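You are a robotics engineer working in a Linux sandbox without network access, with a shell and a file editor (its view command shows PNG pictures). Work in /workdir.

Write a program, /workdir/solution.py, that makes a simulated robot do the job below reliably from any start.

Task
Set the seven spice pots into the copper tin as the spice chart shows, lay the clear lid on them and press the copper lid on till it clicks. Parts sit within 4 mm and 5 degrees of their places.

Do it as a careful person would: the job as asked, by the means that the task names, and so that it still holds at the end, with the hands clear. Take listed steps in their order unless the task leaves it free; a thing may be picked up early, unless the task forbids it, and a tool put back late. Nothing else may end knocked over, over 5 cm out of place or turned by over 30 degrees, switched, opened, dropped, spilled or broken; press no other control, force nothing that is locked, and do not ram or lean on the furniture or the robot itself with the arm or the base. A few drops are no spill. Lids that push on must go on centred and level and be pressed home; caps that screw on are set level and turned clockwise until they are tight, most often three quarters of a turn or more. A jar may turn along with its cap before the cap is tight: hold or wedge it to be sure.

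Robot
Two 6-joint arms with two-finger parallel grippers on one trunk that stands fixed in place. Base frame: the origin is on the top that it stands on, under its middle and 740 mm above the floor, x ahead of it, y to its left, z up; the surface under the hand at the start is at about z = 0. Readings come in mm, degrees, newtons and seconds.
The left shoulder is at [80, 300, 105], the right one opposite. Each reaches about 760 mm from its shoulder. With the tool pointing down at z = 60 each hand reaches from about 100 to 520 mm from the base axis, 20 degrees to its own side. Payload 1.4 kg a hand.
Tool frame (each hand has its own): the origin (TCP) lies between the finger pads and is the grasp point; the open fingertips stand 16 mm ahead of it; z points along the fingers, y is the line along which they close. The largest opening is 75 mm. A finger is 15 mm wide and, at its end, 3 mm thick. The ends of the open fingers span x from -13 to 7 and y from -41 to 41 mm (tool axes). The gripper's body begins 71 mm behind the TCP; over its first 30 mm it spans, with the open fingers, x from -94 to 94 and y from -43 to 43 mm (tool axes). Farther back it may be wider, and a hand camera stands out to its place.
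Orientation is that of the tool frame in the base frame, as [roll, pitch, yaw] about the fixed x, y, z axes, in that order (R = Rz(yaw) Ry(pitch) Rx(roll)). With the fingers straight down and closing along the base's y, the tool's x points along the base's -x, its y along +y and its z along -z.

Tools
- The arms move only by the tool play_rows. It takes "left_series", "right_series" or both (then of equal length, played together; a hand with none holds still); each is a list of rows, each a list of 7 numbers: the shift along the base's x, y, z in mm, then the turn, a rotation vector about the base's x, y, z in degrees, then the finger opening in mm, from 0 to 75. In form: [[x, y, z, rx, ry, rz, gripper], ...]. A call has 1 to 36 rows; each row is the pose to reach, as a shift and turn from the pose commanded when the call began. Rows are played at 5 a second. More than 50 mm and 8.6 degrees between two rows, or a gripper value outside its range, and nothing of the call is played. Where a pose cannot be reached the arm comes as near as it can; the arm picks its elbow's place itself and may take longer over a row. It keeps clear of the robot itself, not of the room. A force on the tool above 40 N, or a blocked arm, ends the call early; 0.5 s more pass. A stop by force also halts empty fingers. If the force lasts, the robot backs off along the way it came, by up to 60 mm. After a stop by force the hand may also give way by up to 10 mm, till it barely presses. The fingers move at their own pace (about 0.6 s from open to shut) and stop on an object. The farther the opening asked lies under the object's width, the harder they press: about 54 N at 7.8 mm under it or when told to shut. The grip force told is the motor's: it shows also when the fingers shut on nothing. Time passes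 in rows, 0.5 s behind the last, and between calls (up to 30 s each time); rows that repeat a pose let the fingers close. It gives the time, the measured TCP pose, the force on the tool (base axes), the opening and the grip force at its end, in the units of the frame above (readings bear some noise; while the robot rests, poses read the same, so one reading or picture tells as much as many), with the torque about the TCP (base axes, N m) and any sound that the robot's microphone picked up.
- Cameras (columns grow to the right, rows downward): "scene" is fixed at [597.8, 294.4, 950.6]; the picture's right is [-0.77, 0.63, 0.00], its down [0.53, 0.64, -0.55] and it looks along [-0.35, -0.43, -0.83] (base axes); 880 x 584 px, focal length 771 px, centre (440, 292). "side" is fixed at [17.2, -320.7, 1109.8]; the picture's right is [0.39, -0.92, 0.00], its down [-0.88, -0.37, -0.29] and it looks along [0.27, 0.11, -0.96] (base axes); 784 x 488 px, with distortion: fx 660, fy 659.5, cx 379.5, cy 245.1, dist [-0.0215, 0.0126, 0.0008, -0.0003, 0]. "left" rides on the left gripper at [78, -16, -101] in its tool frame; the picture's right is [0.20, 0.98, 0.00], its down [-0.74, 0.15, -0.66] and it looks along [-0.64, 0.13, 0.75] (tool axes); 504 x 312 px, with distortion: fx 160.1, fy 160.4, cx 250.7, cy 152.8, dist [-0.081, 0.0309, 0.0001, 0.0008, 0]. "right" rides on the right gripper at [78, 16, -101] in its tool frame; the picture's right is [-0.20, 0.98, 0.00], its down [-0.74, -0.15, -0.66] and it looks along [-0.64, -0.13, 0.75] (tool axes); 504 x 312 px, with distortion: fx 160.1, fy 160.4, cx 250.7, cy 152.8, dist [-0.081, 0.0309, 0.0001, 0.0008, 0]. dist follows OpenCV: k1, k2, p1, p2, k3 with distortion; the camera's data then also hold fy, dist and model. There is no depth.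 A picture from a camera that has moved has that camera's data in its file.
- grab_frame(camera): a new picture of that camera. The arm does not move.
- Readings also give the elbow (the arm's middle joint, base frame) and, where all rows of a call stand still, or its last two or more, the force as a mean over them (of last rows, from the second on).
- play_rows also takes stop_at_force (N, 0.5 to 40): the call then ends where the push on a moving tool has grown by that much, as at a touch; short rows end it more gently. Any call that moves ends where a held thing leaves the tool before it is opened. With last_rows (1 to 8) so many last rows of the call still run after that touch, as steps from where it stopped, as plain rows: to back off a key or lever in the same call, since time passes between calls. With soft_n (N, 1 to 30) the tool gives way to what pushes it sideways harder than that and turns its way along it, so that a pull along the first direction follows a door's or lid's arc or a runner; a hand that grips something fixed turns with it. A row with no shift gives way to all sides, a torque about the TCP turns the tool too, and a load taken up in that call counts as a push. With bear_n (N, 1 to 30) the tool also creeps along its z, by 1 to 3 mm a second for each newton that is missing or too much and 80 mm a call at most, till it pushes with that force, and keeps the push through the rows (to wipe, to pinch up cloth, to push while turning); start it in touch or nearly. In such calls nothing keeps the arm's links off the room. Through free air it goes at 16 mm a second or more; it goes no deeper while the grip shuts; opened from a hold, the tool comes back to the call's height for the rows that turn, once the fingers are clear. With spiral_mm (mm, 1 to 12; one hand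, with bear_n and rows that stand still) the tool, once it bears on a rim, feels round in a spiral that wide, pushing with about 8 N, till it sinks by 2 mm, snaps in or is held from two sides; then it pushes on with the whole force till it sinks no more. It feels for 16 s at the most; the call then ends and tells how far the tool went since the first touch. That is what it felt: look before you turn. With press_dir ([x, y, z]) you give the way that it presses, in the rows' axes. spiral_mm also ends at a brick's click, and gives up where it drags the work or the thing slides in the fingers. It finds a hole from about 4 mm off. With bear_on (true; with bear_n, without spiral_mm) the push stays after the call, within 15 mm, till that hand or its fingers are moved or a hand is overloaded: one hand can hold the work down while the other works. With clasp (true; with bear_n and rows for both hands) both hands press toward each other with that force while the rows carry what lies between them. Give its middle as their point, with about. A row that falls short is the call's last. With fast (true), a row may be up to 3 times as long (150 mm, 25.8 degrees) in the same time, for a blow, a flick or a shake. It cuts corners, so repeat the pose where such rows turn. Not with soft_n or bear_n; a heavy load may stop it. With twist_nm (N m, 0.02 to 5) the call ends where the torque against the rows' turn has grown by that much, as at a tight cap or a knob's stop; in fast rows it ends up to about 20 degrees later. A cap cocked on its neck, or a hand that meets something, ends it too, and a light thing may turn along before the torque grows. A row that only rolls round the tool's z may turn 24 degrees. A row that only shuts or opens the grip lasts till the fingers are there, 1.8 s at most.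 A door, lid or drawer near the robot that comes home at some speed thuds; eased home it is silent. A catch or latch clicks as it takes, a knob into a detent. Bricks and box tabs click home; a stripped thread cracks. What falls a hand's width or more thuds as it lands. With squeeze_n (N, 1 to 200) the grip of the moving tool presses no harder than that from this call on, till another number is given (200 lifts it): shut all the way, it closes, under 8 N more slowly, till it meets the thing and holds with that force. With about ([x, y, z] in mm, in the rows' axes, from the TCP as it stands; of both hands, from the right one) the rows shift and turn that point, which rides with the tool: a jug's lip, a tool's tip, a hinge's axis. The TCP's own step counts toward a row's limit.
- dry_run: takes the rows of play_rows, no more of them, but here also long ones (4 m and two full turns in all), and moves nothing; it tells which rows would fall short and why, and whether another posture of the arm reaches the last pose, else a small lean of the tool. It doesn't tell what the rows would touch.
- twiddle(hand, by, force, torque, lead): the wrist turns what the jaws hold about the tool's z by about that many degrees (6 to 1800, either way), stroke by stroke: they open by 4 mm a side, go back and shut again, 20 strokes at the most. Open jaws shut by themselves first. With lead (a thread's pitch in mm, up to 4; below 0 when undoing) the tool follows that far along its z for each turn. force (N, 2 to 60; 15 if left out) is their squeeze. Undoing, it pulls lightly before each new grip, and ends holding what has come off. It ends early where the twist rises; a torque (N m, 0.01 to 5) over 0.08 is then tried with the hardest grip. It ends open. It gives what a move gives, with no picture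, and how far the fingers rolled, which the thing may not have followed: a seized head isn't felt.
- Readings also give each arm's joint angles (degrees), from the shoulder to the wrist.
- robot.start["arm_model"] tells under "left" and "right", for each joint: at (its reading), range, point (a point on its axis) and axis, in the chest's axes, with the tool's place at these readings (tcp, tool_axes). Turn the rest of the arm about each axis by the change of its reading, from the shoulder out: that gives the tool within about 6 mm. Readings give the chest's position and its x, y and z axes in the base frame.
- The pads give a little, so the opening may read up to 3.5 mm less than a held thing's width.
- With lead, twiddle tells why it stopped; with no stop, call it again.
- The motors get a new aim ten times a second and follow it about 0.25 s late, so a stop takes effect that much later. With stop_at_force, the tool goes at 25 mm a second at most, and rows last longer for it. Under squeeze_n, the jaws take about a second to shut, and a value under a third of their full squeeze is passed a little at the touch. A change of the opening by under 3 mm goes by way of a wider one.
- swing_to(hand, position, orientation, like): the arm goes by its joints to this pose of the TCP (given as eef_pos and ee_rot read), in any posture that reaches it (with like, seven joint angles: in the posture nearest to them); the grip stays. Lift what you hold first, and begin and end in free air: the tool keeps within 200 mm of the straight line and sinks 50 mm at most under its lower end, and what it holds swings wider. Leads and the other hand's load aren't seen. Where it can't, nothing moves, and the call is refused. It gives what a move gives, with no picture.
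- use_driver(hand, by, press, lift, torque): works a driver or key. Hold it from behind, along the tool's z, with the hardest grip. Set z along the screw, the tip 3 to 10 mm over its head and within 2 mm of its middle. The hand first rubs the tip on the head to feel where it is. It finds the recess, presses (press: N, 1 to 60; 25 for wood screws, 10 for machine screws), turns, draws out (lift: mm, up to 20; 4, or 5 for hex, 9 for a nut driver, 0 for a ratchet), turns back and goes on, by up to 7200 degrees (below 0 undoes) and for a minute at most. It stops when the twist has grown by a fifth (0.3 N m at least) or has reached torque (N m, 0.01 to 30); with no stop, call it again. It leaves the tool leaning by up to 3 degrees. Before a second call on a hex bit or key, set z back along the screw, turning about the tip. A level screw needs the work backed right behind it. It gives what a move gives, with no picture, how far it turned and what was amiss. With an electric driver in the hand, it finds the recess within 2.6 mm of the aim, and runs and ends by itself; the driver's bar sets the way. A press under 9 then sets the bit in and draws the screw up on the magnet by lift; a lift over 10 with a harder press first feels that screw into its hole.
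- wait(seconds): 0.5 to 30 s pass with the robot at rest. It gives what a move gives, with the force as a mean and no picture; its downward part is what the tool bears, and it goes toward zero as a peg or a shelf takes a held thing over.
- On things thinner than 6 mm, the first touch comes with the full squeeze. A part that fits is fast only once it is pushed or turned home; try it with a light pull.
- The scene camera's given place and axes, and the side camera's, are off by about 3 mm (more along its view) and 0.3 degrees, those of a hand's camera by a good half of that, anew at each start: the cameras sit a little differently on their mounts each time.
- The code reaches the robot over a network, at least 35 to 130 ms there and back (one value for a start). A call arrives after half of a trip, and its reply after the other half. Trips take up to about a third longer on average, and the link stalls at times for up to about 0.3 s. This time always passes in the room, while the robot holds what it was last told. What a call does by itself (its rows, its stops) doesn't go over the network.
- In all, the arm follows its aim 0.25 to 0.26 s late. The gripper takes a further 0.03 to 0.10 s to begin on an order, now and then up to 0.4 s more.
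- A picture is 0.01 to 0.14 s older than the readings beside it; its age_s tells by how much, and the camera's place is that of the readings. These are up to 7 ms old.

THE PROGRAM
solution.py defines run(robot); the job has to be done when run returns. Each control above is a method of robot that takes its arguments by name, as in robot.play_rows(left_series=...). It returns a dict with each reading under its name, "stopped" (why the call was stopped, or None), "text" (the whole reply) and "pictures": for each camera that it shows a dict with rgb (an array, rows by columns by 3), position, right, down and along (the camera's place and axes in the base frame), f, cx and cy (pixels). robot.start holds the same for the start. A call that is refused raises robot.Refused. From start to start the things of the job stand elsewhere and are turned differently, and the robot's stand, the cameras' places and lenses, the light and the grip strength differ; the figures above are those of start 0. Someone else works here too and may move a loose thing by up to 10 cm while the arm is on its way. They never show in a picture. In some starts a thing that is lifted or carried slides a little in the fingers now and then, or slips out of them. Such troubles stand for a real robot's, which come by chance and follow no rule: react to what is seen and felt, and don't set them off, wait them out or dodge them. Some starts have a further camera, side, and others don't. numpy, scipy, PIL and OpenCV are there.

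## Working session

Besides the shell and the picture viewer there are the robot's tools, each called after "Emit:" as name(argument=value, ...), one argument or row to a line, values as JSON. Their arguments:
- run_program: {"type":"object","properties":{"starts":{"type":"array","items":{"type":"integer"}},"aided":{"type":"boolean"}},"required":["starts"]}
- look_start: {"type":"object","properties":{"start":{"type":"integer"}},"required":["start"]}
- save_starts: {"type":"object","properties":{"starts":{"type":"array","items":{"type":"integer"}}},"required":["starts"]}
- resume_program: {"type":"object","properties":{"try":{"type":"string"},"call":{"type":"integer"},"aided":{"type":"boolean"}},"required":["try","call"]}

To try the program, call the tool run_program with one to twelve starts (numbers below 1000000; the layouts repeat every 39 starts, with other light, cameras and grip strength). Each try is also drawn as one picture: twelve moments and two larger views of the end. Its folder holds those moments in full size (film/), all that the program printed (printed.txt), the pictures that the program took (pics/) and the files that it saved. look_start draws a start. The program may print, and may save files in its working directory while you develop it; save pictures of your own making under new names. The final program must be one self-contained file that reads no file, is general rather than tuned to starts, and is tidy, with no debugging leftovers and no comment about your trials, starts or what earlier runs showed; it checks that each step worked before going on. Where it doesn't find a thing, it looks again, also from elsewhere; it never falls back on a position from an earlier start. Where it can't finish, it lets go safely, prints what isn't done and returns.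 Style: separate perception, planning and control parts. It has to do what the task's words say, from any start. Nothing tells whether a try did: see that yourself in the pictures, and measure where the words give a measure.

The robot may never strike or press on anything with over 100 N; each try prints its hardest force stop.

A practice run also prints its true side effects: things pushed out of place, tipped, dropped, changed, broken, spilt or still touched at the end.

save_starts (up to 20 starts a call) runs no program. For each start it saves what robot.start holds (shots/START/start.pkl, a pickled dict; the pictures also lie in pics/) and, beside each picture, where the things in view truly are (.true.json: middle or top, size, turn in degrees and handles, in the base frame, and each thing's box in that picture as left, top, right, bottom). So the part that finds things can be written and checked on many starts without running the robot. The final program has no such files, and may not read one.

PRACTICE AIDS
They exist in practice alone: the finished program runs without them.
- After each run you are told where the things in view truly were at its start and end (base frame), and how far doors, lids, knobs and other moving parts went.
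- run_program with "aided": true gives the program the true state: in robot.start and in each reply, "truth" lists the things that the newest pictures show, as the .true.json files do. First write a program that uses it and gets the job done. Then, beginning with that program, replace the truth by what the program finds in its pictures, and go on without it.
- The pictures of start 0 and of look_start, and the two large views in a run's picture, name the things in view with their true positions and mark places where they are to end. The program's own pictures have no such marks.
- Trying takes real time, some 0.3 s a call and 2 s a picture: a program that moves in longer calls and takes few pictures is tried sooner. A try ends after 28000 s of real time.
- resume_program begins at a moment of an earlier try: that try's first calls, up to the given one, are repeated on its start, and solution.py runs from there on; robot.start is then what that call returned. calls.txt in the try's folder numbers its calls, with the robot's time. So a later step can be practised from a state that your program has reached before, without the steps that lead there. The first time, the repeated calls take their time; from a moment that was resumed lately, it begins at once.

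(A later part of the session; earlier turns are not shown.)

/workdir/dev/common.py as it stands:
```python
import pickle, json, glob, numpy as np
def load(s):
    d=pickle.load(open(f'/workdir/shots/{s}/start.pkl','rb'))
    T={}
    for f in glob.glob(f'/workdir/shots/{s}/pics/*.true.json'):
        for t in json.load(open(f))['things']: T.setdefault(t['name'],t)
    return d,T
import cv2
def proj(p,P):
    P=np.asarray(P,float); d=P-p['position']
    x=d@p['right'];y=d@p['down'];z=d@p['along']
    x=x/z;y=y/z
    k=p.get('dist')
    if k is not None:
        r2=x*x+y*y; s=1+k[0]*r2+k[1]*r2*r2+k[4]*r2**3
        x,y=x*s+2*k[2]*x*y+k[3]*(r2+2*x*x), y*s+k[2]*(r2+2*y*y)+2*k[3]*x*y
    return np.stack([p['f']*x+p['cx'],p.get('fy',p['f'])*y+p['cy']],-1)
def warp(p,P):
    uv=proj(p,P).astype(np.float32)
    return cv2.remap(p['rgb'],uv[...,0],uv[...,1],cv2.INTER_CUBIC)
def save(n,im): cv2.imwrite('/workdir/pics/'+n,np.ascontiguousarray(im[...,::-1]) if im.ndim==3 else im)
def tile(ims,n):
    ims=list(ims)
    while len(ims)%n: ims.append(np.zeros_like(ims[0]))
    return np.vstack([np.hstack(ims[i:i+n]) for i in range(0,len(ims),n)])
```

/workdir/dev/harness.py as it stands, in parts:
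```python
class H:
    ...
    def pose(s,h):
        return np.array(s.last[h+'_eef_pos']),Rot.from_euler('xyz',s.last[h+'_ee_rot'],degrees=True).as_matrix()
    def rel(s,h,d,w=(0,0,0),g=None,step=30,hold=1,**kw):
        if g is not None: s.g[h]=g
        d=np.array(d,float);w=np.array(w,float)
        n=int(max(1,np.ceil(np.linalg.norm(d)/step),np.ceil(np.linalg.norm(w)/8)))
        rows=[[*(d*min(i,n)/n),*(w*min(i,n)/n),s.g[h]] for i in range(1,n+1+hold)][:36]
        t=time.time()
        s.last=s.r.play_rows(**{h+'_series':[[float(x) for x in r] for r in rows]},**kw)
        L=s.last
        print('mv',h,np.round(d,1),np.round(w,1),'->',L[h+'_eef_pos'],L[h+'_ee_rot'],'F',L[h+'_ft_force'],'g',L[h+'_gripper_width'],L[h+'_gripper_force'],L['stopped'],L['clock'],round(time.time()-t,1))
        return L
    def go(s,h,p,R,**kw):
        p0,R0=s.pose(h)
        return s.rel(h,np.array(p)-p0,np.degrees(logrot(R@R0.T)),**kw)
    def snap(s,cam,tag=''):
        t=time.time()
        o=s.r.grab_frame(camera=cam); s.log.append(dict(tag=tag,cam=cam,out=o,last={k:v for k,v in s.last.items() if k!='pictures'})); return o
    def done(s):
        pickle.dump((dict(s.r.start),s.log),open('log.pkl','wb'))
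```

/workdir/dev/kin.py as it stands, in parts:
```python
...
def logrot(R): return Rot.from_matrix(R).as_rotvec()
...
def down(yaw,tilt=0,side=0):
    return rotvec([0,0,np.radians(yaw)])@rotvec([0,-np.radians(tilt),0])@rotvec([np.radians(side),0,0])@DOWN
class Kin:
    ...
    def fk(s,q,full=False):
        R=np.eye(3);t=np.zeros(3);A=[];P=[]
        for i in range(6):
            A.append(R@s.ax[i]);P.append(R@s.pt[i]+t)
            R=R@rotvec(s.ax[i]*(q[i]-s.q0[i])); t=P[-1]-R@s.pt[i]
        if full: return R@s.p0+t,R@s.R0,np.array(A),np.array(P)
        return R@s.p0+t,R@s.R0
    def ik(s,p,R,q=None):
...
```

View /workdir/runs/004_start10/film.png

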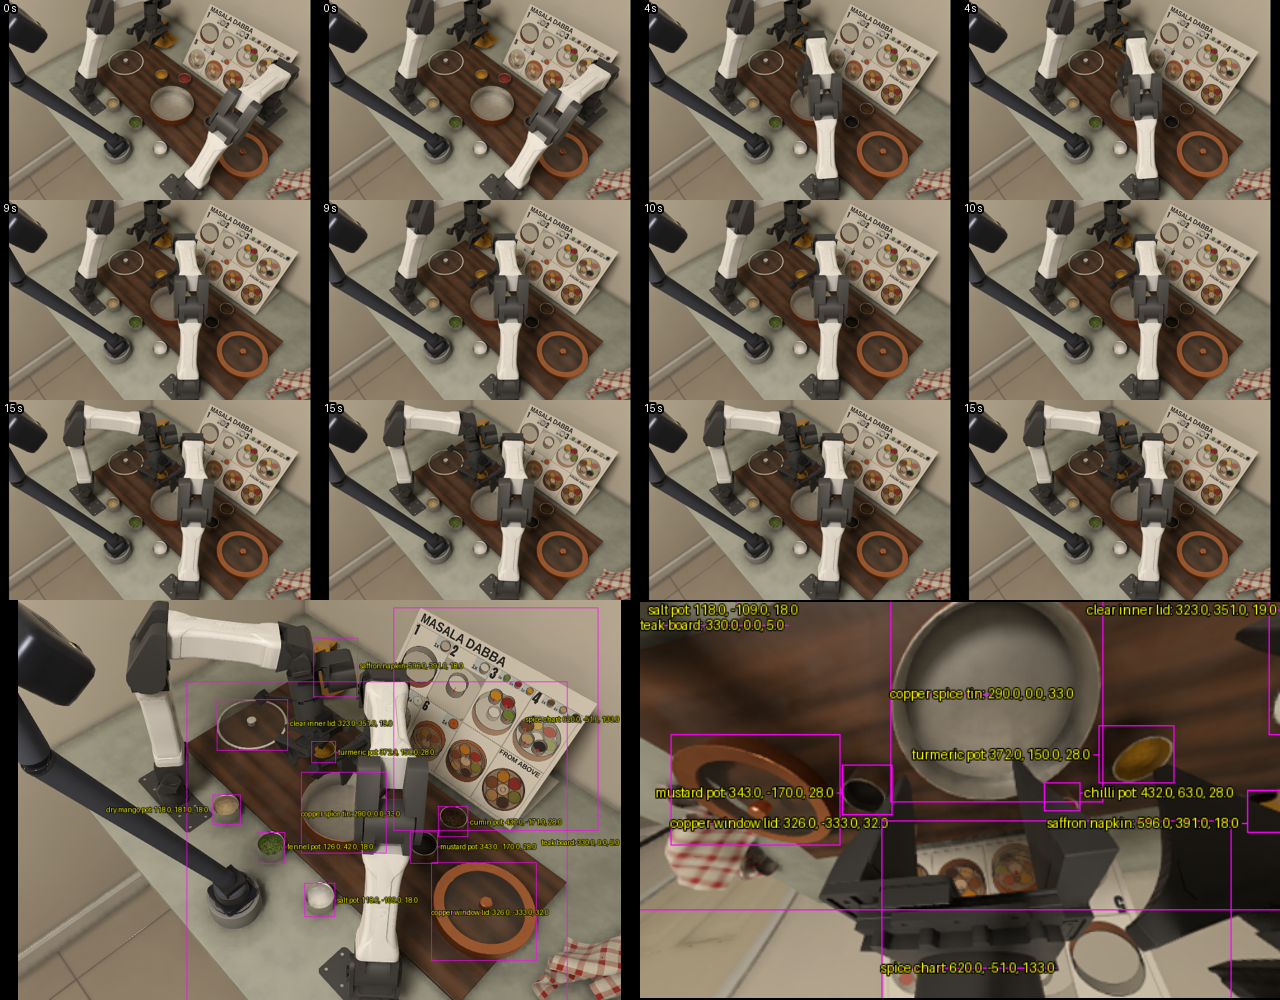

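View /workdir/pics/a.png

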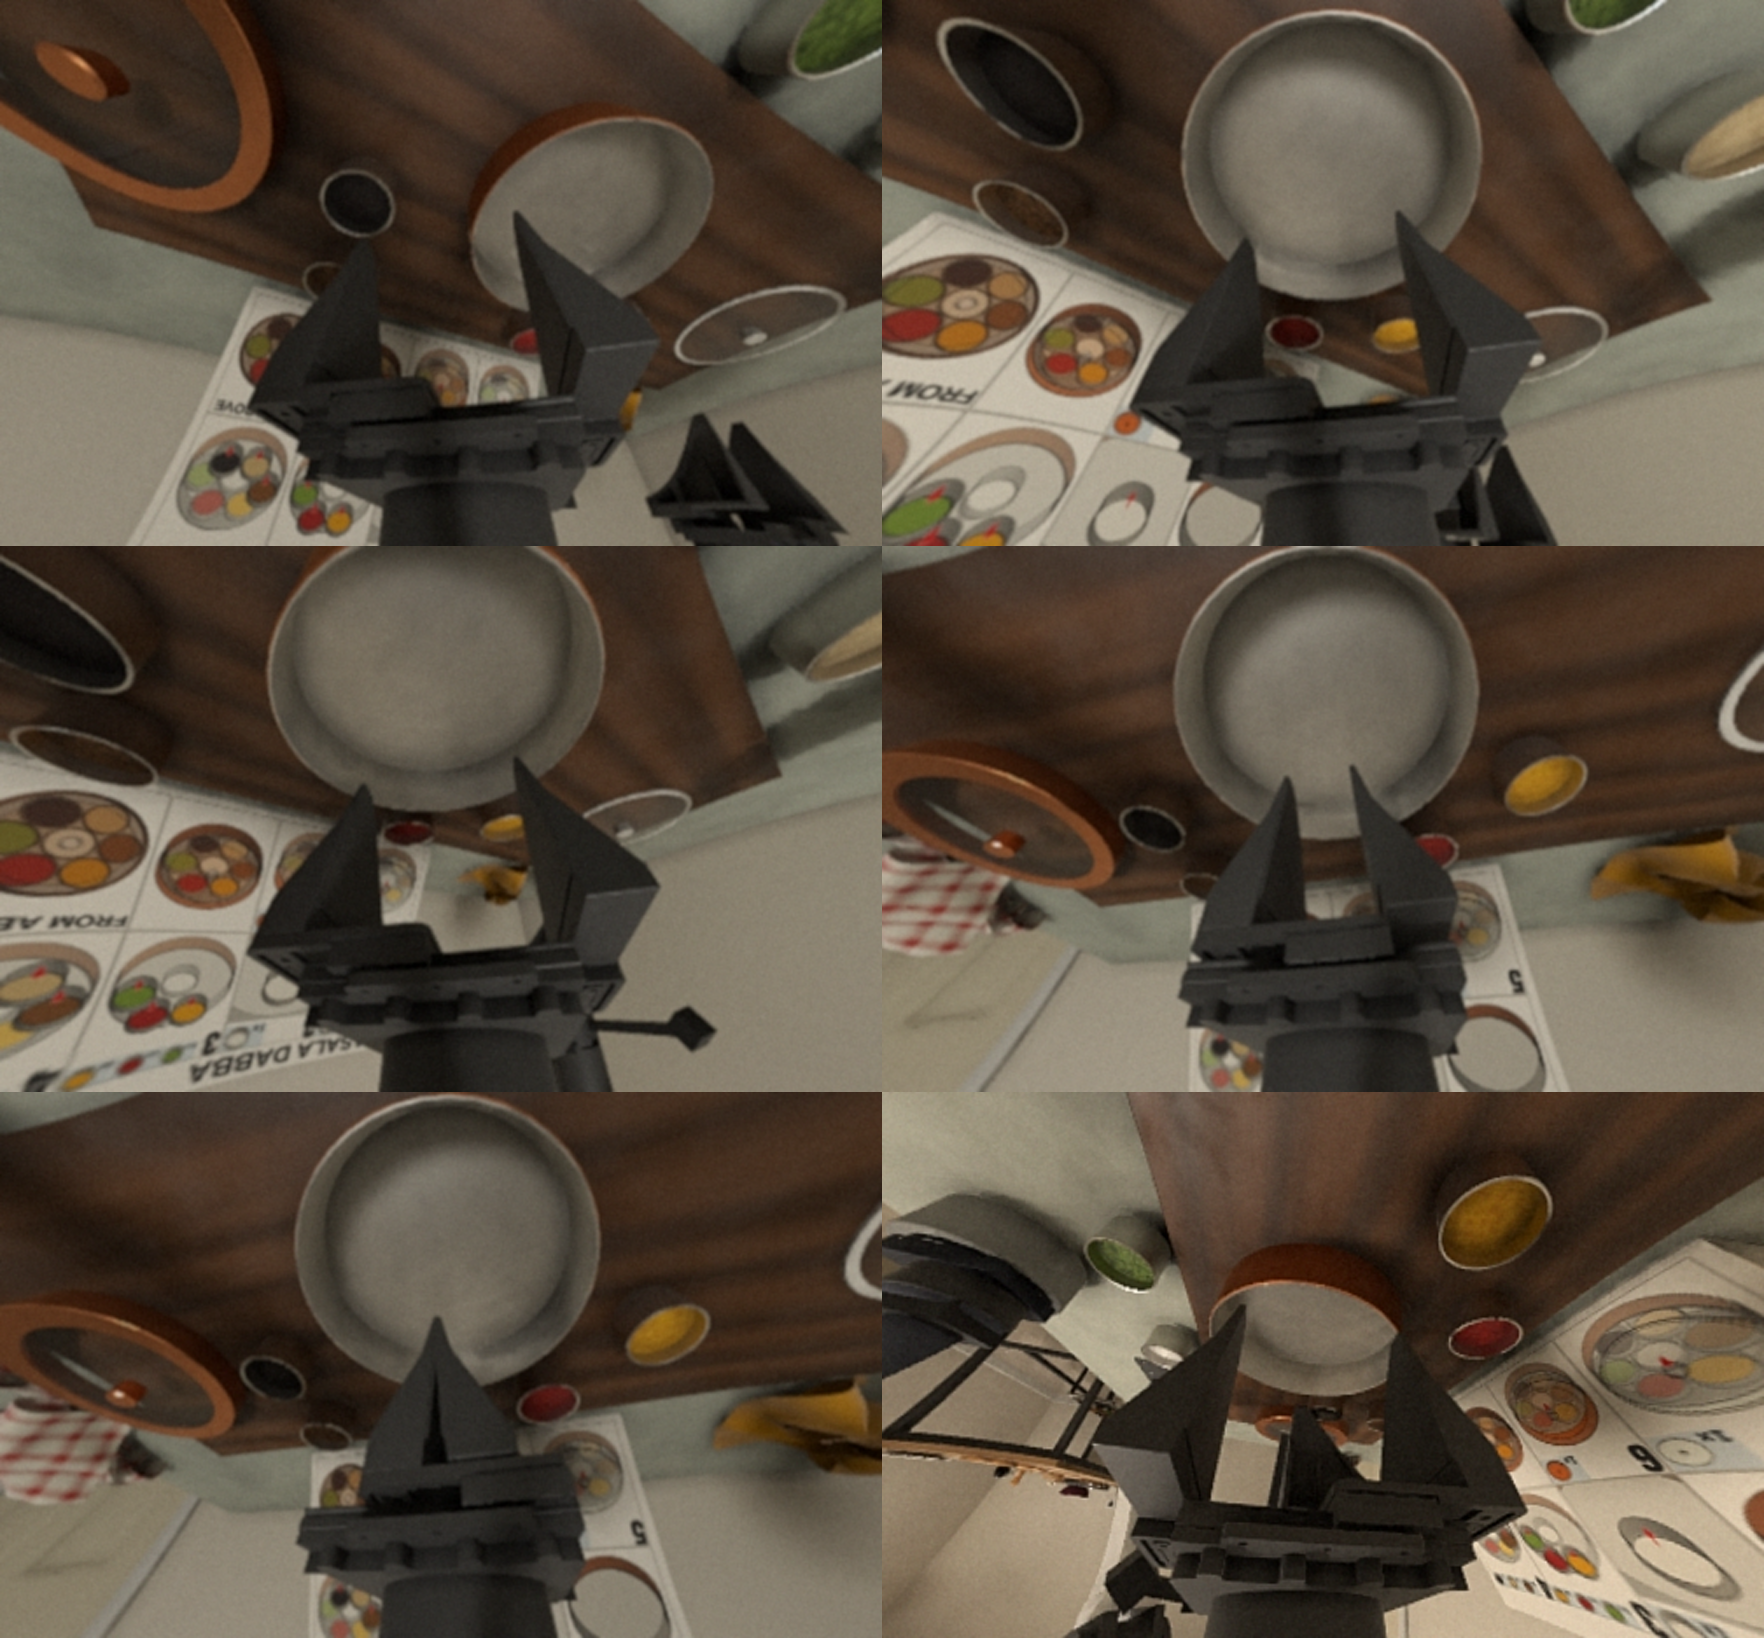

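```bash
cd /workdir/dev; cat > e2.py <<'E'
def run(robot):
    h=H(robot)
    c=robot.start['pictures']['scene']
    h.go('right',[350,-300,300],down(0,60))
    P=c['position']+330*c['along']-40*c['down']
    for name in('side','front','back'):
        best=None
        for a in range(0,360,10):
          for sg in((1,-1) if name=='side' else (1,) if name=='front' else (-1,)):
            z=np.cos(np.radians(a))*c['right']+np.sin(np.radians(a))*c['down']
            v=(P-c['position']);v/=np.linalg.norm(v); z-=v*(z@v); z/=np.linalg.norm(z)
            R=np.c_[np.cross(sg*v,z),sg*v,z] if name=='side' else np.c_[sg*v,np.cross(z,sg*v),z]
            for q0 in(-120,-60,0,60):
                q,e,m=h.k['right'].ik(P,R,np.radians([q0,-20,90,0,90,0]))
                if e<0.1 and (best is None or m>best[0]): best=(m,R,q)
        print(name,best[0],np.degrees(best[2]).round())
        q=np.degrees(best[2])
        try:
            h.last=robot.swing_to(hand='right',position=P.tolist(),orientation=Rot.from_matrix(best[1]).as_euler('xyz',degrees=True).tolist(),like=[q[0],q[1],0,*q[2:]])
            print(h.last['right_eef_pos'],h.last['right_joint angles'],h.last['clock'])
            h.snap('scene',name)
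        except robot.Refused as e: print(e)
    h.done()
E
cat kin.py harness.py e2.py > ../solution.py
```

```text
(no output)
```

Emit:
run_program(
  starts=[36],
  aided=true,
)

```text
start 36: the program ran to its end; ended at 6 s after 4 calls; force stops 0; side effects: none; picture: runs/005_start36/film.png
truly, at the start (base frame, mm): copper spice tin middle [316.0, 14.0, 33.0], turned 87.0 degrees; salt pot middle [240.0, -154.0, 28.0], turned -163.0 degrees; turmeric pot middle [413.0, 154.0, 28.0], turned 170.0 degrees; chilli pot middle [466.0, -91.0, 28.0], turned -79.0 degrees; fennel pot middle [125.0, -19.0, 18.0], turned -88.0 degrees; mustard pot middle [118.0, -182.0, 18.0], turned 170.0 degrees; dry mango pot middle [163.0, 239.0, 28.0], turned -101.0 degrees; cumin pot middle [372.0, -150.0, 28.0], turned -90.0 degrees; clear inner lid middle [390.0, 312.0, 19.0], turned -84.0 degrees; copper window lid middle [310.0, -305.0, 32.0], turned -90.0 degrees; saffron napkin middle [596.0, 391.0, 18.0], its own corners [[677.0, 476.0, 1.0], [582.0, 444.0, 1.0], [526.0, 393.0, 1.0], [648.0, 309.0, 2.0]], 30% lying open; red checked tea towel middle [409.0, -545.0, 27.0], its own corners [[535.0, -581.0, 5.0], [433.0, -544.0, 1.0], [270.0, -505.0, 3.0], [407.0, -472.0, 1.0]], 18% lying open; teak board middle [330.0, 0.0, 5.0], turned -90.0 degrees; spice chart middle [620.0, 0.0, 133.0], turned -91.0 degrees
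truly, at the end (base frame, mm): copper spice tin middle [316.0, 14.0, 33.0], turned 87.0 degrees; salt pot middle [240.0, -154.0, 28.0], turned -163.0 degrees; turmeric pot middle [413.0, 154.0, 28.0], turned 170.0 degrees; chilli pot middle [466.0, -91.0, 28.0], turned -79.0 degrees; fennel pot middle [125.0, -19.0, 18.0], turned -88.0 degrees; mustard pot middle [118.0, -182.0, 18.0], turned 170.0 degrees; dry mango pot middle [163.0, 239.0, 28.0], turned -101.0 degrees; cumin pot middle [372.0, -150.0, 28.0], turned -90.0 degrees; clear inner lid middle [390.0, 312.0, 19.0], turned -84.0 degrees; copper window lid middle [310.0, -305.0, 32.0], turned -90.0 degrees; saffron napkin middle [596.0, 391.0, 18.0], its own corners [[677.0, 476.0, 1.0], [582.0, 444.0, 1.0], [526.0, 393.0, 1.0], [648.0, 309.0, 2.0]], 30% lying open; teak board middle [330.0, 0.0, 5.0], turned -90.0 degrees; red checked tea towel middle [409.0, -545.0, 27.0], its own corners [[535.0, -581.0, 5.0], [433.0, -544.0, 1.0], [270.0, -505.0, 3.0], [407.0, -472.0, 1.0]], 18% lying open; spice chart middle [620.0, 0.0, 133.0], turned -91.0 degrees
mv right [-49.2  -2.6 176.5] [ -0.4 -59.6   0.1] -> [348.7, -299.9, 299.3] [179.7, 59.8, 179.7] F [0.8, 1.0, 1.7] g 75.0 0.1 None 2.4 1.1
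side 20.79753587535785 [ 15. -66.  59.  67. 118. -47.]
it found no way there; nothing moved
front 6.309629705850346 [ 80. -82.  75.  48.  63. -22.]
it found no way there; nothing moved
back -7.039659632441894 [   7.  -63.   61.   81.  124. -125.]
it found no way there; nothing moved
```

```bash
cd /workdir/dev; cat >> harness.py <<'E'
    def goq(s,h,q,**kw):
        k=s.k[h]; q0=np.radians(s.last[h+'_joint angles'])[J]; p0,R0=k.fk(q0)
        rows=[]
        for i in range(1,37):
            p,R=k.fk(q0+(q-q0)*i/36); rows.append([*map(float,p-p0),*map(float,np.degrees(logrot(R@R0.T))),s.g[h]])
        s.last=s.r.play_rows(**{h+'_series':rows},**kw); print(np.degrees(q).round(),s.last[h+'_joint angles'],s.last['stopped'])
E
cat > e2.py <<'E'
def run(robot):
    h=H(robot)
    c=robot.start['pictures']['scene']
    h.go('right',[350,-300,300],down(0,60))
    P=c['position']+300*c['along']+60*c['right']+30*c['down']
    for name in('side','front','back'):
        best=None
        for a in range(0,360,10):
          for sg in((1,-1) if name=='side' else (1,) if name=='front' else (-1,)):
            z=np.cos(np.radians(a))*c['right']+np.sin(np.radians(a))*c['down']
            v=(P-c['position']);v/=np.linalg.norm(v); z-=v*(z@v); z/=np.linalg.norm(z)
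            R=np.c_[np.cross(sg*v,z),sg*v,z] if name=='side' else np.c_[sg*v,np.cross(z,sg*v),z]
            for q0 in(-120,):
                q,e,m=h.k['right'].ik(P,R,np.radians([q0,-20,90,0,90,0]))
                if e<0.1 and q[0]<-1 and (best is None or m>best[0]): best=(m,R,q)
        if best is None or best[0]<0: continue
        print(name,best[0],np.degrees(best[2]).round())
        try:
            q0=np.radians(h.last['right_joint angles'])[J]
            h.goq('right',(q0+best[2])/2);h.goq('right',best[2])
            h.snap('scene',name)
        except robot.Refused as e: print(e)
    h.done()
E
cat kin.py harness.py e2.py > ../solution.py
```

```text
(no output)
```

Emit:
run_program(
  starts=[36],
  aided=true,
)

```text
start 36: the program ran to its end; ended at 2 s after 1 calls; force stops 0; side effects: none; picture: runs/006_start36/film.png
truly, at the start (base frame, mm): copper spice tin middle [316.0, 14.0, 33.0], turned 87.0 degrees; salt pot middle [240.0, -154.0, 28.0], turned -163.0 degrees; turmeric pot middle [413.0, 154.0, 28.0], turned 170.0 degrees; chilli pot middle [466.0, -91.0, 28.0], turned -79.0 degrees; fennel pot middle [125.0, -19.0, 18.0], turned -88.0 degrees; mustard pot middle [118.0, -182.0, 18.0], turned 170.0 degrees; dry mango pot middle [163.0, 239.0, 28.0], turned -101.0 degrees; cumin pot middle [372.0, -150.0, 28.0], turned -90.0 degrees; clear inner lid middle [390.0, 312.0, 19.0], turned -84.0 degrees; copper window lid middle [310.0, -305.0, 32.0], turned -90.0 degrees; saffron napkin middle [596.0, 391.0, 18.0], its own corners [[677.0, 476.0, 1.0], [582.0, 444.0, 1.0], [526.0, 393.0, 1.0], [648.0, 309.0, 2.0]], 30% lying open; red checked tea towel middle [409.0, -545.0, 27.0], its own corners [[535.0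, -581.0, 5.0], [433.0, -544.0, 1.0], [270.0, -505.0, 3.0], [407.0, -472.0, 1.0]], 18% lying open; teak board middle [330.0, 0.0, 5.0], turned -90.0 degrees; spice chart middle [620.0, 0.0, 133.0], turned -91.0 degrees
truly, at the end (base frame, mm): copper spice tin middle [316.0, 14.0, 33.0], turned 87.0 degrees; salt pot middle [240.0, -154.0, 28.0], turned -163.0 degrees; turmeric pot middle [413.0, 154.0, 28.0], turned 170.0 degrees; chilli pot middle [466.0, -91.0, 28.0], turned -79.0 degrees; fennel pot middle [125.0, -19.0, 18.0], turned -88.0 degrees; mustard pot middle [118.0, -182.0, 18.0], turned 170.0 degrees; dry mango pot middle [163.0, 239.0, 28.0], turned -101.0 degrees; cumin pot middle [372.0, -150.0, 28.0], turned -90.0 degrees; clear inner lid middle [390.0, 312.0, 19.0], turned -84.0 degrees; copper window lid middle [310.0, -305.0, 32.0], turned -90.0 degrees; saffron napkin middle [596.0, 391.0, 18.0], its own corners [[677.0, 476.0, 1.0], [582.0, 444.0, 1.0], [526.0, 393.0, 1.0], [648.0, 309.0, 2.0]], 30% lying open; teak board middle [330.0, 0.0, 5.0], turned -90.0 degrees; red checked tea towel middle [409.0, -545.0, 27.0], its own corners [[535.0, -581.0, 5.0], [433.0, -544.0, 1.0], [270.0, -505.0, 3.0], [407.0, -472.0, 1.0]], 18% lying open; spice chart middle [620.0, 0.0, 133.0], turned -91.0 degrees
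mv right [-49.2  -2.6 176.5] [ -0.4 -59.6   0.1] -> [349.1, -299.5, 298.6] [179.8, 59.6, 179.9] F [0.0, 0.7, -0.1] g 75.0 0.1 None 2.4 1.1
```

```bash
cd /workdir/dev; cat > s.py <<'E'
from kin import *; from common import *
from scipy.optimize import minimize
d,T=load(36); k=Kin(d,'right'); c=d['pictures']['scene']
rng=np.random.default_rng(0)
for name,ax,sg in(('side',1,1),('side',1,-1),('front',0,1),('back',0,-1)):
    def f(q):
        p,R=k.fk(q); P=p+R@[-20,0,-35]; v=P-c['position']; L=np.linalg.norm(v); v/=L
        uv=proj(c,P)
        return L/100+300*(1-sg*v@R[:,ax])+(max(0,abs(uv[0]-440)-200)/30)**2+(max(0,abs(uv[1]-292)-90)/30)**2+(v@c['along']<0)*100
    b=np.radians([[-100,-30],[-50,40],[30,130],[-80,80],[10,170],[-110,110]])
    r=min((minimize(f,rng.uniform(b[:,0],b[:,1]),bounds=b) for i in range(6)),key=lambda r:r.fun)
    print(name,r.fun,np.degrees(r.x).round().tolist(),k.fk(r.x)[0].round())
E
python3 s.py
```

```text
side 3.678650676326727 [-100.0, -23.0, 65.0, 80.0, 77.0, -59.0] [  21. -531.  419.]
side 6.33274035445798 [-100.0, -50.0, 98.0, 80.0, 87.0, 110.0] [  82. -463.  346.]
front 4.1103521509976755 [-100.0, -27.0, 73.0, 80.0, 81.0, 30.0] [  72. -505.  387.]
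back 4.388830991494859 [-33.0, -40.0, 74.0, 80.0, 115.0, -110.0] [ 110. -463.  475.]
```

```bash
cd /workdir/dev; cat > e2.py <<'E'
def run(robot):
    h=H(robot)
    h.go('right',[350,-300,300],down(0,60))
    for q,g in (([-100.0, -23.0, 65.0, 80.0, 77.0, -59.0],0),([-100.0, -27.0, 73.0, 80.0, 81.0, 30.0],56),([-100.0, -27.0, 73.0, 80.0, 81.0, -10.0],75),([-33.0, -40.0, 74.0, 80.0, 115.0, -110.0],75)):
            q=np.radians(q); h.g['right']=g
            q0=np.radians(h.last['right_joint angles'])[J]
            h.goq('right',(q0+q)/2);h.goq('right',q)
            h.snap('scene')
    h.done()
E
cat kin.py harness.py e2.py > ../solution.py
```

```text
(no output)
```

Emit:
run_program(
  starts=[36],
  aided=true,
)

```text
start 36: the program ran to its end; ended at 66 s after 13 calls; force stops 0; side effects: none; picture: runs/007_start36/film.png
truly, at the start (base frame, mm): copper spice tin middle [316.0, 14.0, 33.0], turned 87.0 degrees; salt pot middle [240.0, -154.0, 28.0], turned -163.0 degrees; turmeric pot middle [413.0, 154.0, 28.0], turned 170.0 degrees; chilli pot middle [466.0, -91.0, 28.0], turned -79.0 degrees; fennel pot middle [125.0, -19.0, 18.0], turned -88.0 degrees; mustard pot middle [118.0, -182.0, 18.0], turned 170.0 degrees; dry mango pot middle [163.0, 239.0, 28.0], turned -101.0 degrees; cumin pot middle [372.0, -150.0, 28.0], turned -90.0 degrees; clear inner lid middle [390.0, 312.0, 19.0], turned -84.0 degrees; copper window lid middle [310.0, -305.0, 32.0], turned -90.0 degrees; saffron napkin middle [596.0, 391.0, 18.0], its own corners [[677.0, 476.0, 1.0], [582.0, 444.0, 1.0], [526.0, 393.0, 1.0], [648.0, 309.0, 2.0]], 30% lying open; red checked tea towel middle [409.0, -545.0, 27.0], its own corners [[535.0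, -581.0, 5.0], [433.0, -544.0, 1.0], [270.0, -505.0, 3.0], [407.0, -472.0, 1.0]], 18% lying open; teak board middle [330.0, 0.0, 5.0], turned -90.0 degrees; spice chart middle [620.0, 0.0, 133.0], turned -91.0 degrees
truly, at the end (base frame, mm): copper spice tin middle [316.0, 14.0, 33.0], turned 87.0 degrees; salt pot middle [240.0, -154.0, 28.0], turned -163.0 degrees; turmeric pot middle [413.0, 154.0, 28.0], turned 170.0 degrees; chilli pot middle [466.0, -91.0, 28.0], turned -79.0 degrees; fennel pot middle [125.0, -19.0, 18.0], turned -88.0 degrees; mustard pot middle [118.0, -182.0, 18.0], turned 170.0 degrees; dry mango pot middle [163.0, 239.0, 28.0], turned -101.0 degrees; cumin pot middle [372.0, -150.0, 28.0], turned -90.0 degrees; clear inner lid middle [390.0, 312.0, 19.0], turned -84.0 degrees; copper window lid middle [310.0, -305.0, 32.0], turned -90.0 degrees; saffron napkin middle [596.0, 391.0, 18.0], its own corners [[677.0, 476.0, 1.0], [582.0, 444.0, 1.0], [526.0, 393.0, 1.0], [648.0, 309.0, 2.0]], 30% lying open; teak board middle [330.0, 0.0, 5.0], turned -90.0 degrees; spice chart middle [620.0, 0.0, 133.0], turned -91.0 degrees
mv right [-49.2  -2.6 176.5] [ -0.4 -59.6   0.1] -> [348.7, -299.9, 299.3] [179.7, 59.8, 179.7] F [0.8, 1.0, 1.7] g 75.0 0.1 None 2.4 1.4
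[-50. -27.  85.  63.  83. -29.] [-49.8, -26.8, 0.0, 84.8, 62.7, 83.6, -29.2] None
[-100.  -23.   65.   80.   77.  -59.] [-100.0, -22.7, 0.0, 64.4, 80.5, 77.0, -59.3] None
[-100.  -25.   69.   80.   79.  -15.] [-100.1, -24.7, 0.0, 68.4, 80.5, 79.0, -15.2] None
[-100.  -27.   73.   80.   81.   30.] [-99.9, -27.3, 0.0, 73.5, 79.8, 81.2, 30.3] None
[-100.  -27.   73.   80.   81.   10.] [-99.9, -27.2, 0.0, 73.4, 79.9, 81.1, 10.8] None
[-100.  -27.   73.   80.   81.  -10.] [-99.9, -27.1, 0.0, 73.4, 79.8, 81.0, -10.1] None
[-66. -34.  74.  80.  98. -60.] [-67.5, -33.4, 0.0, 73.2, 80.1, 96.8, -60.6] None
[ -33.  -40.   74.   80.  115. -110.] [-35.2, -40.5, 0.0, 74.8, 79.2, 113.0, -111.0] None
```

```bash
cd /workdir/dev; cat > s.py <<'E'
from kin import *; from common import *
st,log=pickle.load(open('../runs/007_start36/log.pkl','rb'))
ims=[]
for l,ax in zip(log,(0,1,1,1)):
    p=np.array(l['last']['right_eef_pos']);R=Rot.from_euler('xyz',l['last']['right_ee_rot'],degrees=True).as_matrix()
    S=3.5
    u,v=np.meshgrid(np.arange(-110,110,1/S),np.arange(-130,40,1/S))
    L=np.stack([u,0*u,v] if ax==0 else [0*u,u,v],-1)
    im=warp(l['out']['pictures']['scene'],L@R.T+p); im=(255*(im/255.)**0.6).astype(np.uint8)
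    for a in range(-100,110,10):
        for b in range(-120,40,10): cv2.circle(im,(int((a+110)*S),int((b+130)*S)),2 if a==0 or b==0 else 1,(255,0,0),-1)
    ims.append(im)
save('a.png',tile(ims,2))
E
python3 s.py
```

```text
(no output)
```

View /workdir/pics/a.png

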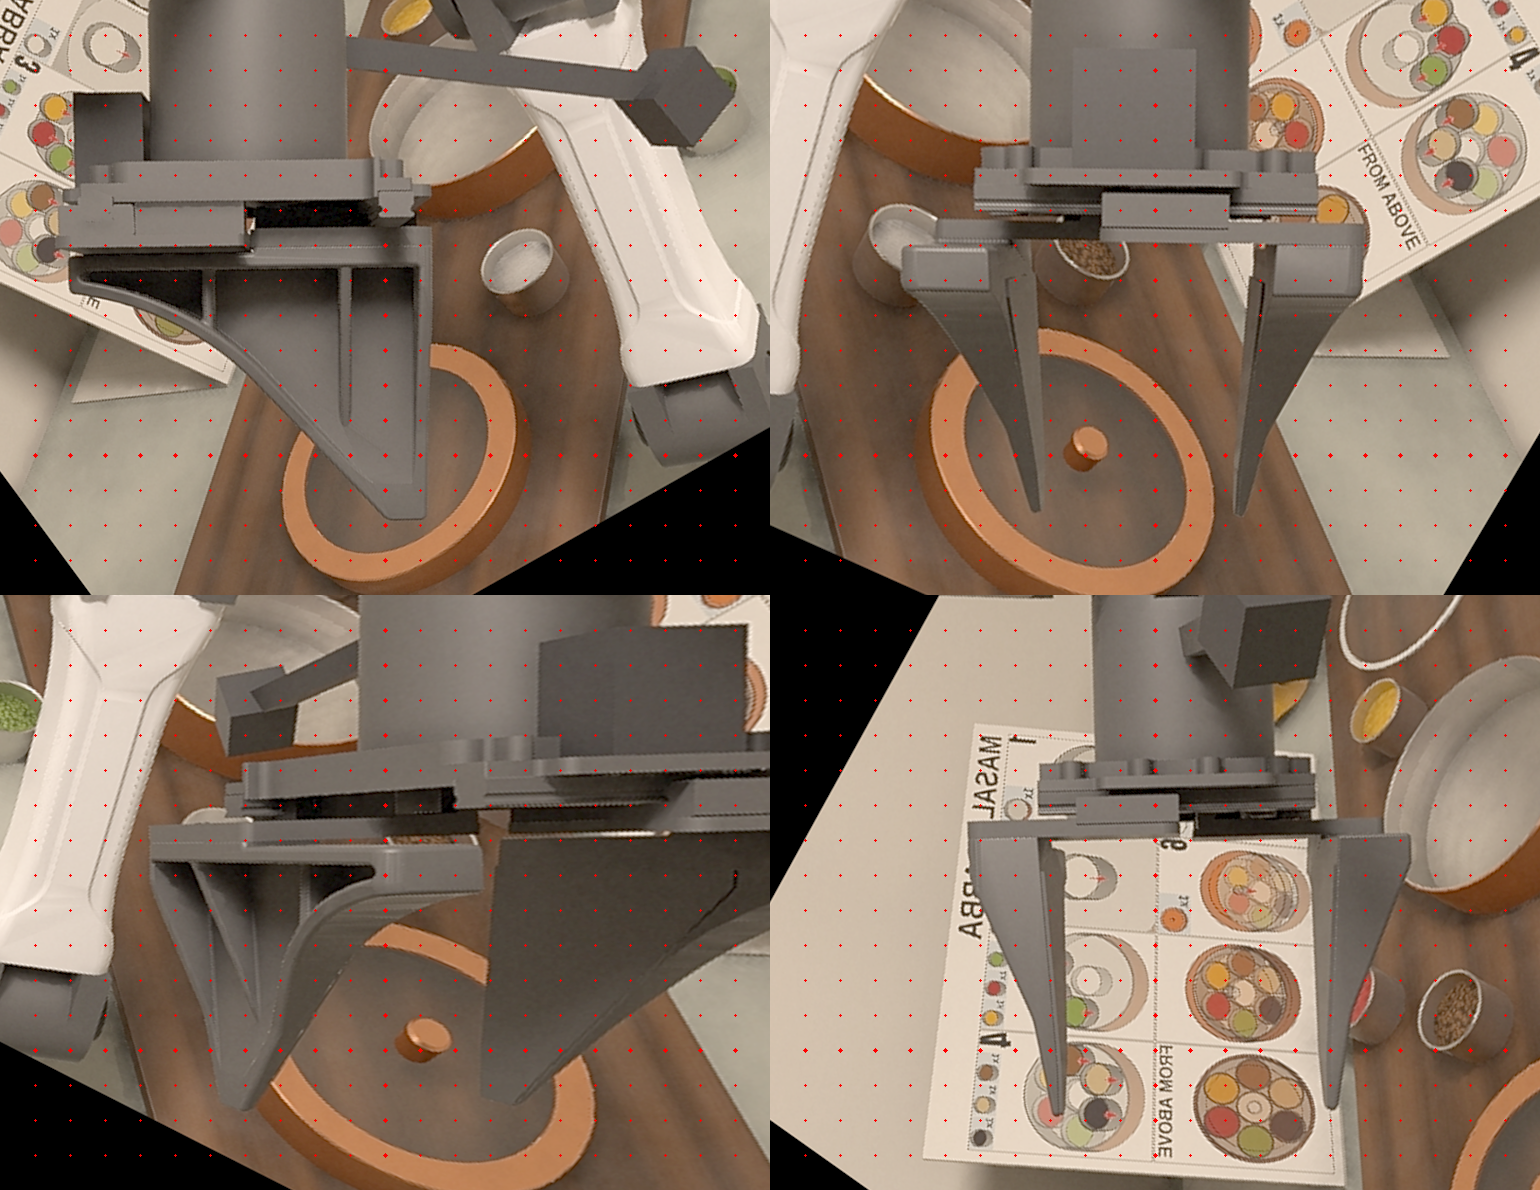

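```bash
cd /workdir/dev; cat > e3.py <<'E'
import io,contextlib
def run(robot):
  with contextlib.redirect_stdout(io.StringIO()):
    h=H(robot); rng=np.random.default_rng(1)
    T={t['name']:t for t in robot.start['truth']}
    tin=np.array(T['copper spice tin']['centre'])
    park=lambda hand,sg:h.go(hand,[200,sg*480,170],down(sg*50,5),step=45)
    park('left',1);park('right',-1)
    h.snap('scene','park');h.snap('side','park')
    for hand,sg in(('right',-1),('left',1)):
        h.go(hand,[300,sg*250,150],down(0),step=45)
        n=0
        while n<30:
            p=np.r_[tin[:2]+rng.uniform([-120,-200],[130,200]),rng.uniform(85,150)]
            az=np.degrees(np.arctan2(p[1]-sg*300,p[0]-60))
            R=down(az+rng.uniform(-88,88),rng.uniform(-5,22),rng.uniform(-8,8))
            q,e,m=h.k[hand].ik(p,R)
            if e>0.1 or m<3 or q[2]<35 or p[0]>430 or np.linalg.norm(logrot(R@h.pose(hand)[1].T))>2.2 or abs(q[5]-np.radians(h.last[hand+'_joint angles'][6]))>2.2: continue
            n+=1
            h.go(hand,p,R,step=45);h.snap(hand)
        h.go(hand,[300,sg*250,150],down(0),step=45)
        park(hand,sg)
    h.done()
E
cat kin.py harness.py e3.py > ../solution.py
```

```text
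(no output)
```

Emit:
run_program(
  starts=[10,12,13,30],
  aided=true,
)

```text
start 10: the simulator could not run this start; take another

start 12: the simulator could not run this start; take another

start 13: the simulator could not run this start; take another

start 30: the simulator could not run this start; take another
```

```bash
cd /workdir/dev; ls ../runs; ls ../runs/008* 2>/dev/null; sed -i 's/^  with contextlib.*/  if 1:/; s/h=H(robot); rng/h=H(robot); h.quiet=True; rng/' e3.py; sed -i "s/^        print('mv'/        if not getattr(s,'quiet',0): print('mv'/" harness.py; cat kin.py harness.py e3.py > ../solution.py
```

```text
002_start1
004_start10
005_start36
006_start36
007_start36
008_start10
008_start12
008_start13
008_start30
../runs/008_start10:
pics
printed.txt
solution.py

../runs/008_start12:
pics
printed.txt
solution.py

../runs/008_start13:
pics
printed.txt
solution.py

../runs/008_start30:
pics
printed.txt
solution.py
```

Emit:
run_program(
  starts=[10],
  aided=true,
)

```text
start 10: the simulator could not run this start; take another
```

```bash
cd /workdir/dev; cat > watchdog.py <<'E'
import signal as _sg, threading as _th, os as _os
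def _arm_watchdog(sec):
    def _boom(*a): raise SystemExit('WATCHDOG')
    try:
        _sg.signal(_sg.SIGALRM,_boom); _sg.alarm(int(sec))
    except Exception as e: print('no alarm',e)
    t=_th.Timer(sec+20,lambda:_os._exit(3)); t.daemon=True; t.start()
E
sed -i 's/q\[2\]<35/q[2]<0.6/; s/while n<30:/for _ in range(1500):\n            if n>=24: break/; s/^  if 1:/  if 1:\n    _arm_watchdog(150)/' e3.py; cat watchdog.py kin.py harness.py e3.py > ../solution.py
cat > mock0.py <<'E'
import sys; sys.path.insert(0,'/workdir')
from common import *; import solution as S
from scipy.spatial.transform import Rotation as Rot
class M:
    def __init__(s):
        s.start,T=load(10); s.start['truth']=list(T.values()); s.l=dict(s.start); s.n=0
    def play_rows(s,**kw):
        s.l=dict(s.l); s.n+=1
        for h in('left','right'):
            if h+'_series' in kw:
                r=kw[h+'_series'][-1]; p=np.array(s.l[h+'_eef_pos'])+r[:3]; R=Rot.from_rotvec(r[3:6],degrees=True)*Rot.from_euler('xyz',s.l[h+'_ee_rot'],degrees=True)
                s.l[h+'_eef_pos']=p; s.l[h+'_ee_rot']=R.as_euler('xyz',degrees=True)
                s.l[h+'_joint angles']=np.insert(np.degrees(S.Kin(s.start,h).ik(p,R.as_matrix())[0]),2,0)
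        return s.l
    def grab_frame(s,camera): return {}
m=M(); S.run(m); print(m.n)
E
timeout 60 python3 mock0.py
```

```text
56
```

```bash
cd /workdir/dev; tail -28 ../solution.py
```

```text
        for i in range(1,37):
            p,R=k.fk(q0+(q-q0)*i/36); rows.append([*map(float,p-p0),*map(float,np.degrees(logrot(R@R0.T))),s.g[h]])
        s.last=s.r.play_rows(**{h+'_series':rows},**kw); print(np.degrees(q).round(),s.last[h+'_joint angles'],s.last['stopped'])
import io,contextlib
def run(robot):
  if 1:
    _arm_watchdog(150)
    h=H(robot); h.quiet=True; rng=np.random.default_rng(1)
    T={t['name']:t for t in robot.start['truth']}
    tin=np.array(T['copper spice tin']['centre'])
    park=lambda hand,sg:h.go(hand,[200,sg*480,170],down(sg*50,5),step=45)
    park('left',1);park('right',-1)
    h.snap('scene','park');h.snap('side','park')
    for hand,sg in(('right',-1),('left',1)):
        h.go(hand,[300,sg*250,150],down(0),step=45)
        n=0
        for _ in range(1500):
            if n>=24: break
            p=np.r_[tin[:2]+rng.uniform([-120,-200],[130,200]),rng.uniform(85,150)]
            az=np.degrees(np.arctan2(p[1]-sg*300,p[0]-60))
            R=down(az+rng.uniform(-88,88),rng.uniform(-5,22),rng.uniform(-8,8))
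            q,e,m=h.k[hand].ik(p,R)
            if e>0.1 or m<3 or q[2]<0.6 or p[0]>430 or np.linalg.norm(logrot(R@h.pose(hand)[1].T))>2.2 or abs(q[5]-np.radians(h.last[hand+'_joint angles'][6]))>2.2: continue
            n+=1
            h.go(hand,p,R,step=45);h.snap(hand)
        h.go(hand,[300,sg*250,150],down(0),step=45)
        park(hand,sg)
    h.done()
```

Emit:
run_program(
  starts=[10,13],
  aided=true,
)

```text
start 10: the program ran to its end; ended at 139 s after 106 calls; force stops 0; side effects: none; picture: runs/010_start10/film.png
truly, at the start (base frame, mm): copper spice tin middle [290.0, 0.0, 33.0], turned -90.0 degrees; salt pot middle [118.0, -109.0, 18.0], turned 0.0 degrees; turmeric pot middle [372.0, 150.0, 28.0], turned -90.0 degrees; chilli pot middle [432.0, 63.0, 28.0], turned 90.0 degrees; fennel pot middle [126.0, 42.0, 18.0], turned -98.0 degrees; mustard pot middle [343.0, -170.0, 28.0], turned 108.0 degrees; dry mango pot middle [118.0, 181.0, 18.0], turned -91.0 degrees; cumin pot middle [437.0, -171.0, 28.0], turned 116.0 degrees; clear inner lid middle [323.0, 351.0, 19.0], turned 11.0 degrees; copper window lid middle [326.0, -333.0, 32.0], turned 2.0 degrees; saffron napkin middle [596.0, 391.0, 18.0], its own corners [[677.0, 476.0, 1.0], [582.0, 444.0, 1.0], [526.0, 393.0, 1.0], [648.0, 309.0, 2.0]], 30% lying open; red checked tea towel middle [409.0, -545.0, 27.0], its own corners [[535.0, -581.0, 5.0], [433.0, -544.0, 1.0], [270.0, -505.0, 3.0], [407.0, -472.0, 1.0]], 18% lying open; teak board middle [330.0, 0.0, 5.0], turned -90.0 degrees; spice chart middle [620.0, -51.0, 133.0], turned -90.0 degrees
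truly, at the end (base frame, mm): copper spice tin middle [243.0, -69.0, 33.0], turned -87.0 degrees; salt pot middle [118.0, -109.0, 18.0], turned 0.0 degrees; turmeric pot middle [372.0, 150.0, 28.0], turned -90.0 degrees; chilli pot middle [432.0, 63.0, 28.0], turned 90.0 degrees; fennel pot middle [126.0, 42.0, 18.0], turned -98.0 degrees; mustard pot middle [343.0, -170.0, 28.0], turned 108.0 degrees; dry mango pot middle [118.0, 181.0, 18.0], turned -91.0 degrees; cumin pot middle [437.0, -171.0, 28.0], turned 116.0 degrees; clear inner lid middle [323.0, 351.0, 19.0], turned 11.0 degrees; copper window lid middle [326.0, -333.0, 32.0], turned 2.0 degrees; red checked tea towel middle [409.0, -545.0, 27.0], its own corners [[535.0, -581.0, 5.0], [433.0, -544.0, 1.0], [270.0, -505.0, 3.0], [407.0, -472.0, 1.0]], 18% lying open; saffron napkin middle [596.0, 391.0, 18.0], its own corners [[677.0, 476.0, 1.0], [582.0, 444.0, 1.0], [526.0, 393.0, 1.0], [648.0, 309.0, 2.0]], 30% lying open

start 13: the program ran to its end; ended at 138 s after 106 calls; force stops 0; side effects: none; picture: runs/010_start13/film.png
truly, at the start (base frame, mm): copper spice tin middle [290.0, 0.0, 33.0], turned -90.0 degrees; salt pot middle [462.0, -199.0, 28.0], turned 73.0 degrees; turmeric pot middle [113.0, 142.0, 18.0], turned -40.0 degrees; chilli pot middle [431.0, -48.0, 28.0], turned 60.0 degrees; fennel pot middle [390.0, 249.0, 28.0], turned 94.0 degrees; mustard pot middle [114.0, -80.0, 18.0], turned 162.0 degrees; dry mango pot middle [124.0, 22.0, 18.0], turned -37.0 degrees; cumin pot middle [297.0, -154.0, 28.0], turned -177.0 degrees; clear inner lid middle [312.0, 393.0, 19.0], turned -170.0 degrees; copper window lid middle [293.0, -307.0, 32.0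], turned 93.0 degrees; saffron napkin middle [596.0, 391.0, 18.0], its own corners [[677.0, 476.0, 1.0], [582.0, 444.0, 1.0], [526.0, 393.0, 1.0], [648.0, 309.0, 2.0]], 30% lying open; red checked tea towel middle [409.0, -545.0, 27.0], its own corners [[535.0, -581.0, 5.0], [433.0, -544.0, 1.0], [270.0, -505.0, 3.0], [407.0, -472.0, 1.0]], 18% lying open; teak board middle [330.0, 0.0, 5.0], turned -90.0 degrees; spice chart middle [616.0, -23.0, 133.0], turned -90.0 degrees
truly, at the end (base frame, mm): copper spice tin middle [330.0, 37.0, 33.0], turned -90.0 degrees; salt pot middle [462.0, -199.0, 28.0], turned 73.0 degrees; turmeric pot middle [113.0, 142.0, 18.0], turned -40.0 degrees; chilli pot middle [431.0, -48.0, 28.0], turned 60.0 degrees; fennel pot middle [390.0, 249.0, 28.0], turned 94.0 degrees; mustard pot middle [114.0, -80.0, 18.0], turned 162.0 degrees; dry mango pot middle [124.0, 22.0, 18.0], turned -37.0 degrees; cumin pot middle [297.0, -154.0, 28.0], turned -177.0 degrees; clear inner lid middle [312.0, 393.0, 19.0], turned -170.0 degrees; copper window lid middle [293.0, -307.0, 32.0], turned 93.0 degrees; red checked tea towel middle [409.0, -545.0, 27.0], its own corners [[535.0, -581.0, 5.0], [433.0, -544.0, 1.0], [270.0, -505.0, 3.0], [407.0, -472.0, 1.0]], 18% lying open; saffron napkin middle [596.0, 391.0, 18.0], its own corners [[677.0, 476.0, 1.0], [582.0, 444.0, 1.0], [526.0, 393.0, 1.0], [648.0, 309.0, 2.0]], 30% lying open
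```

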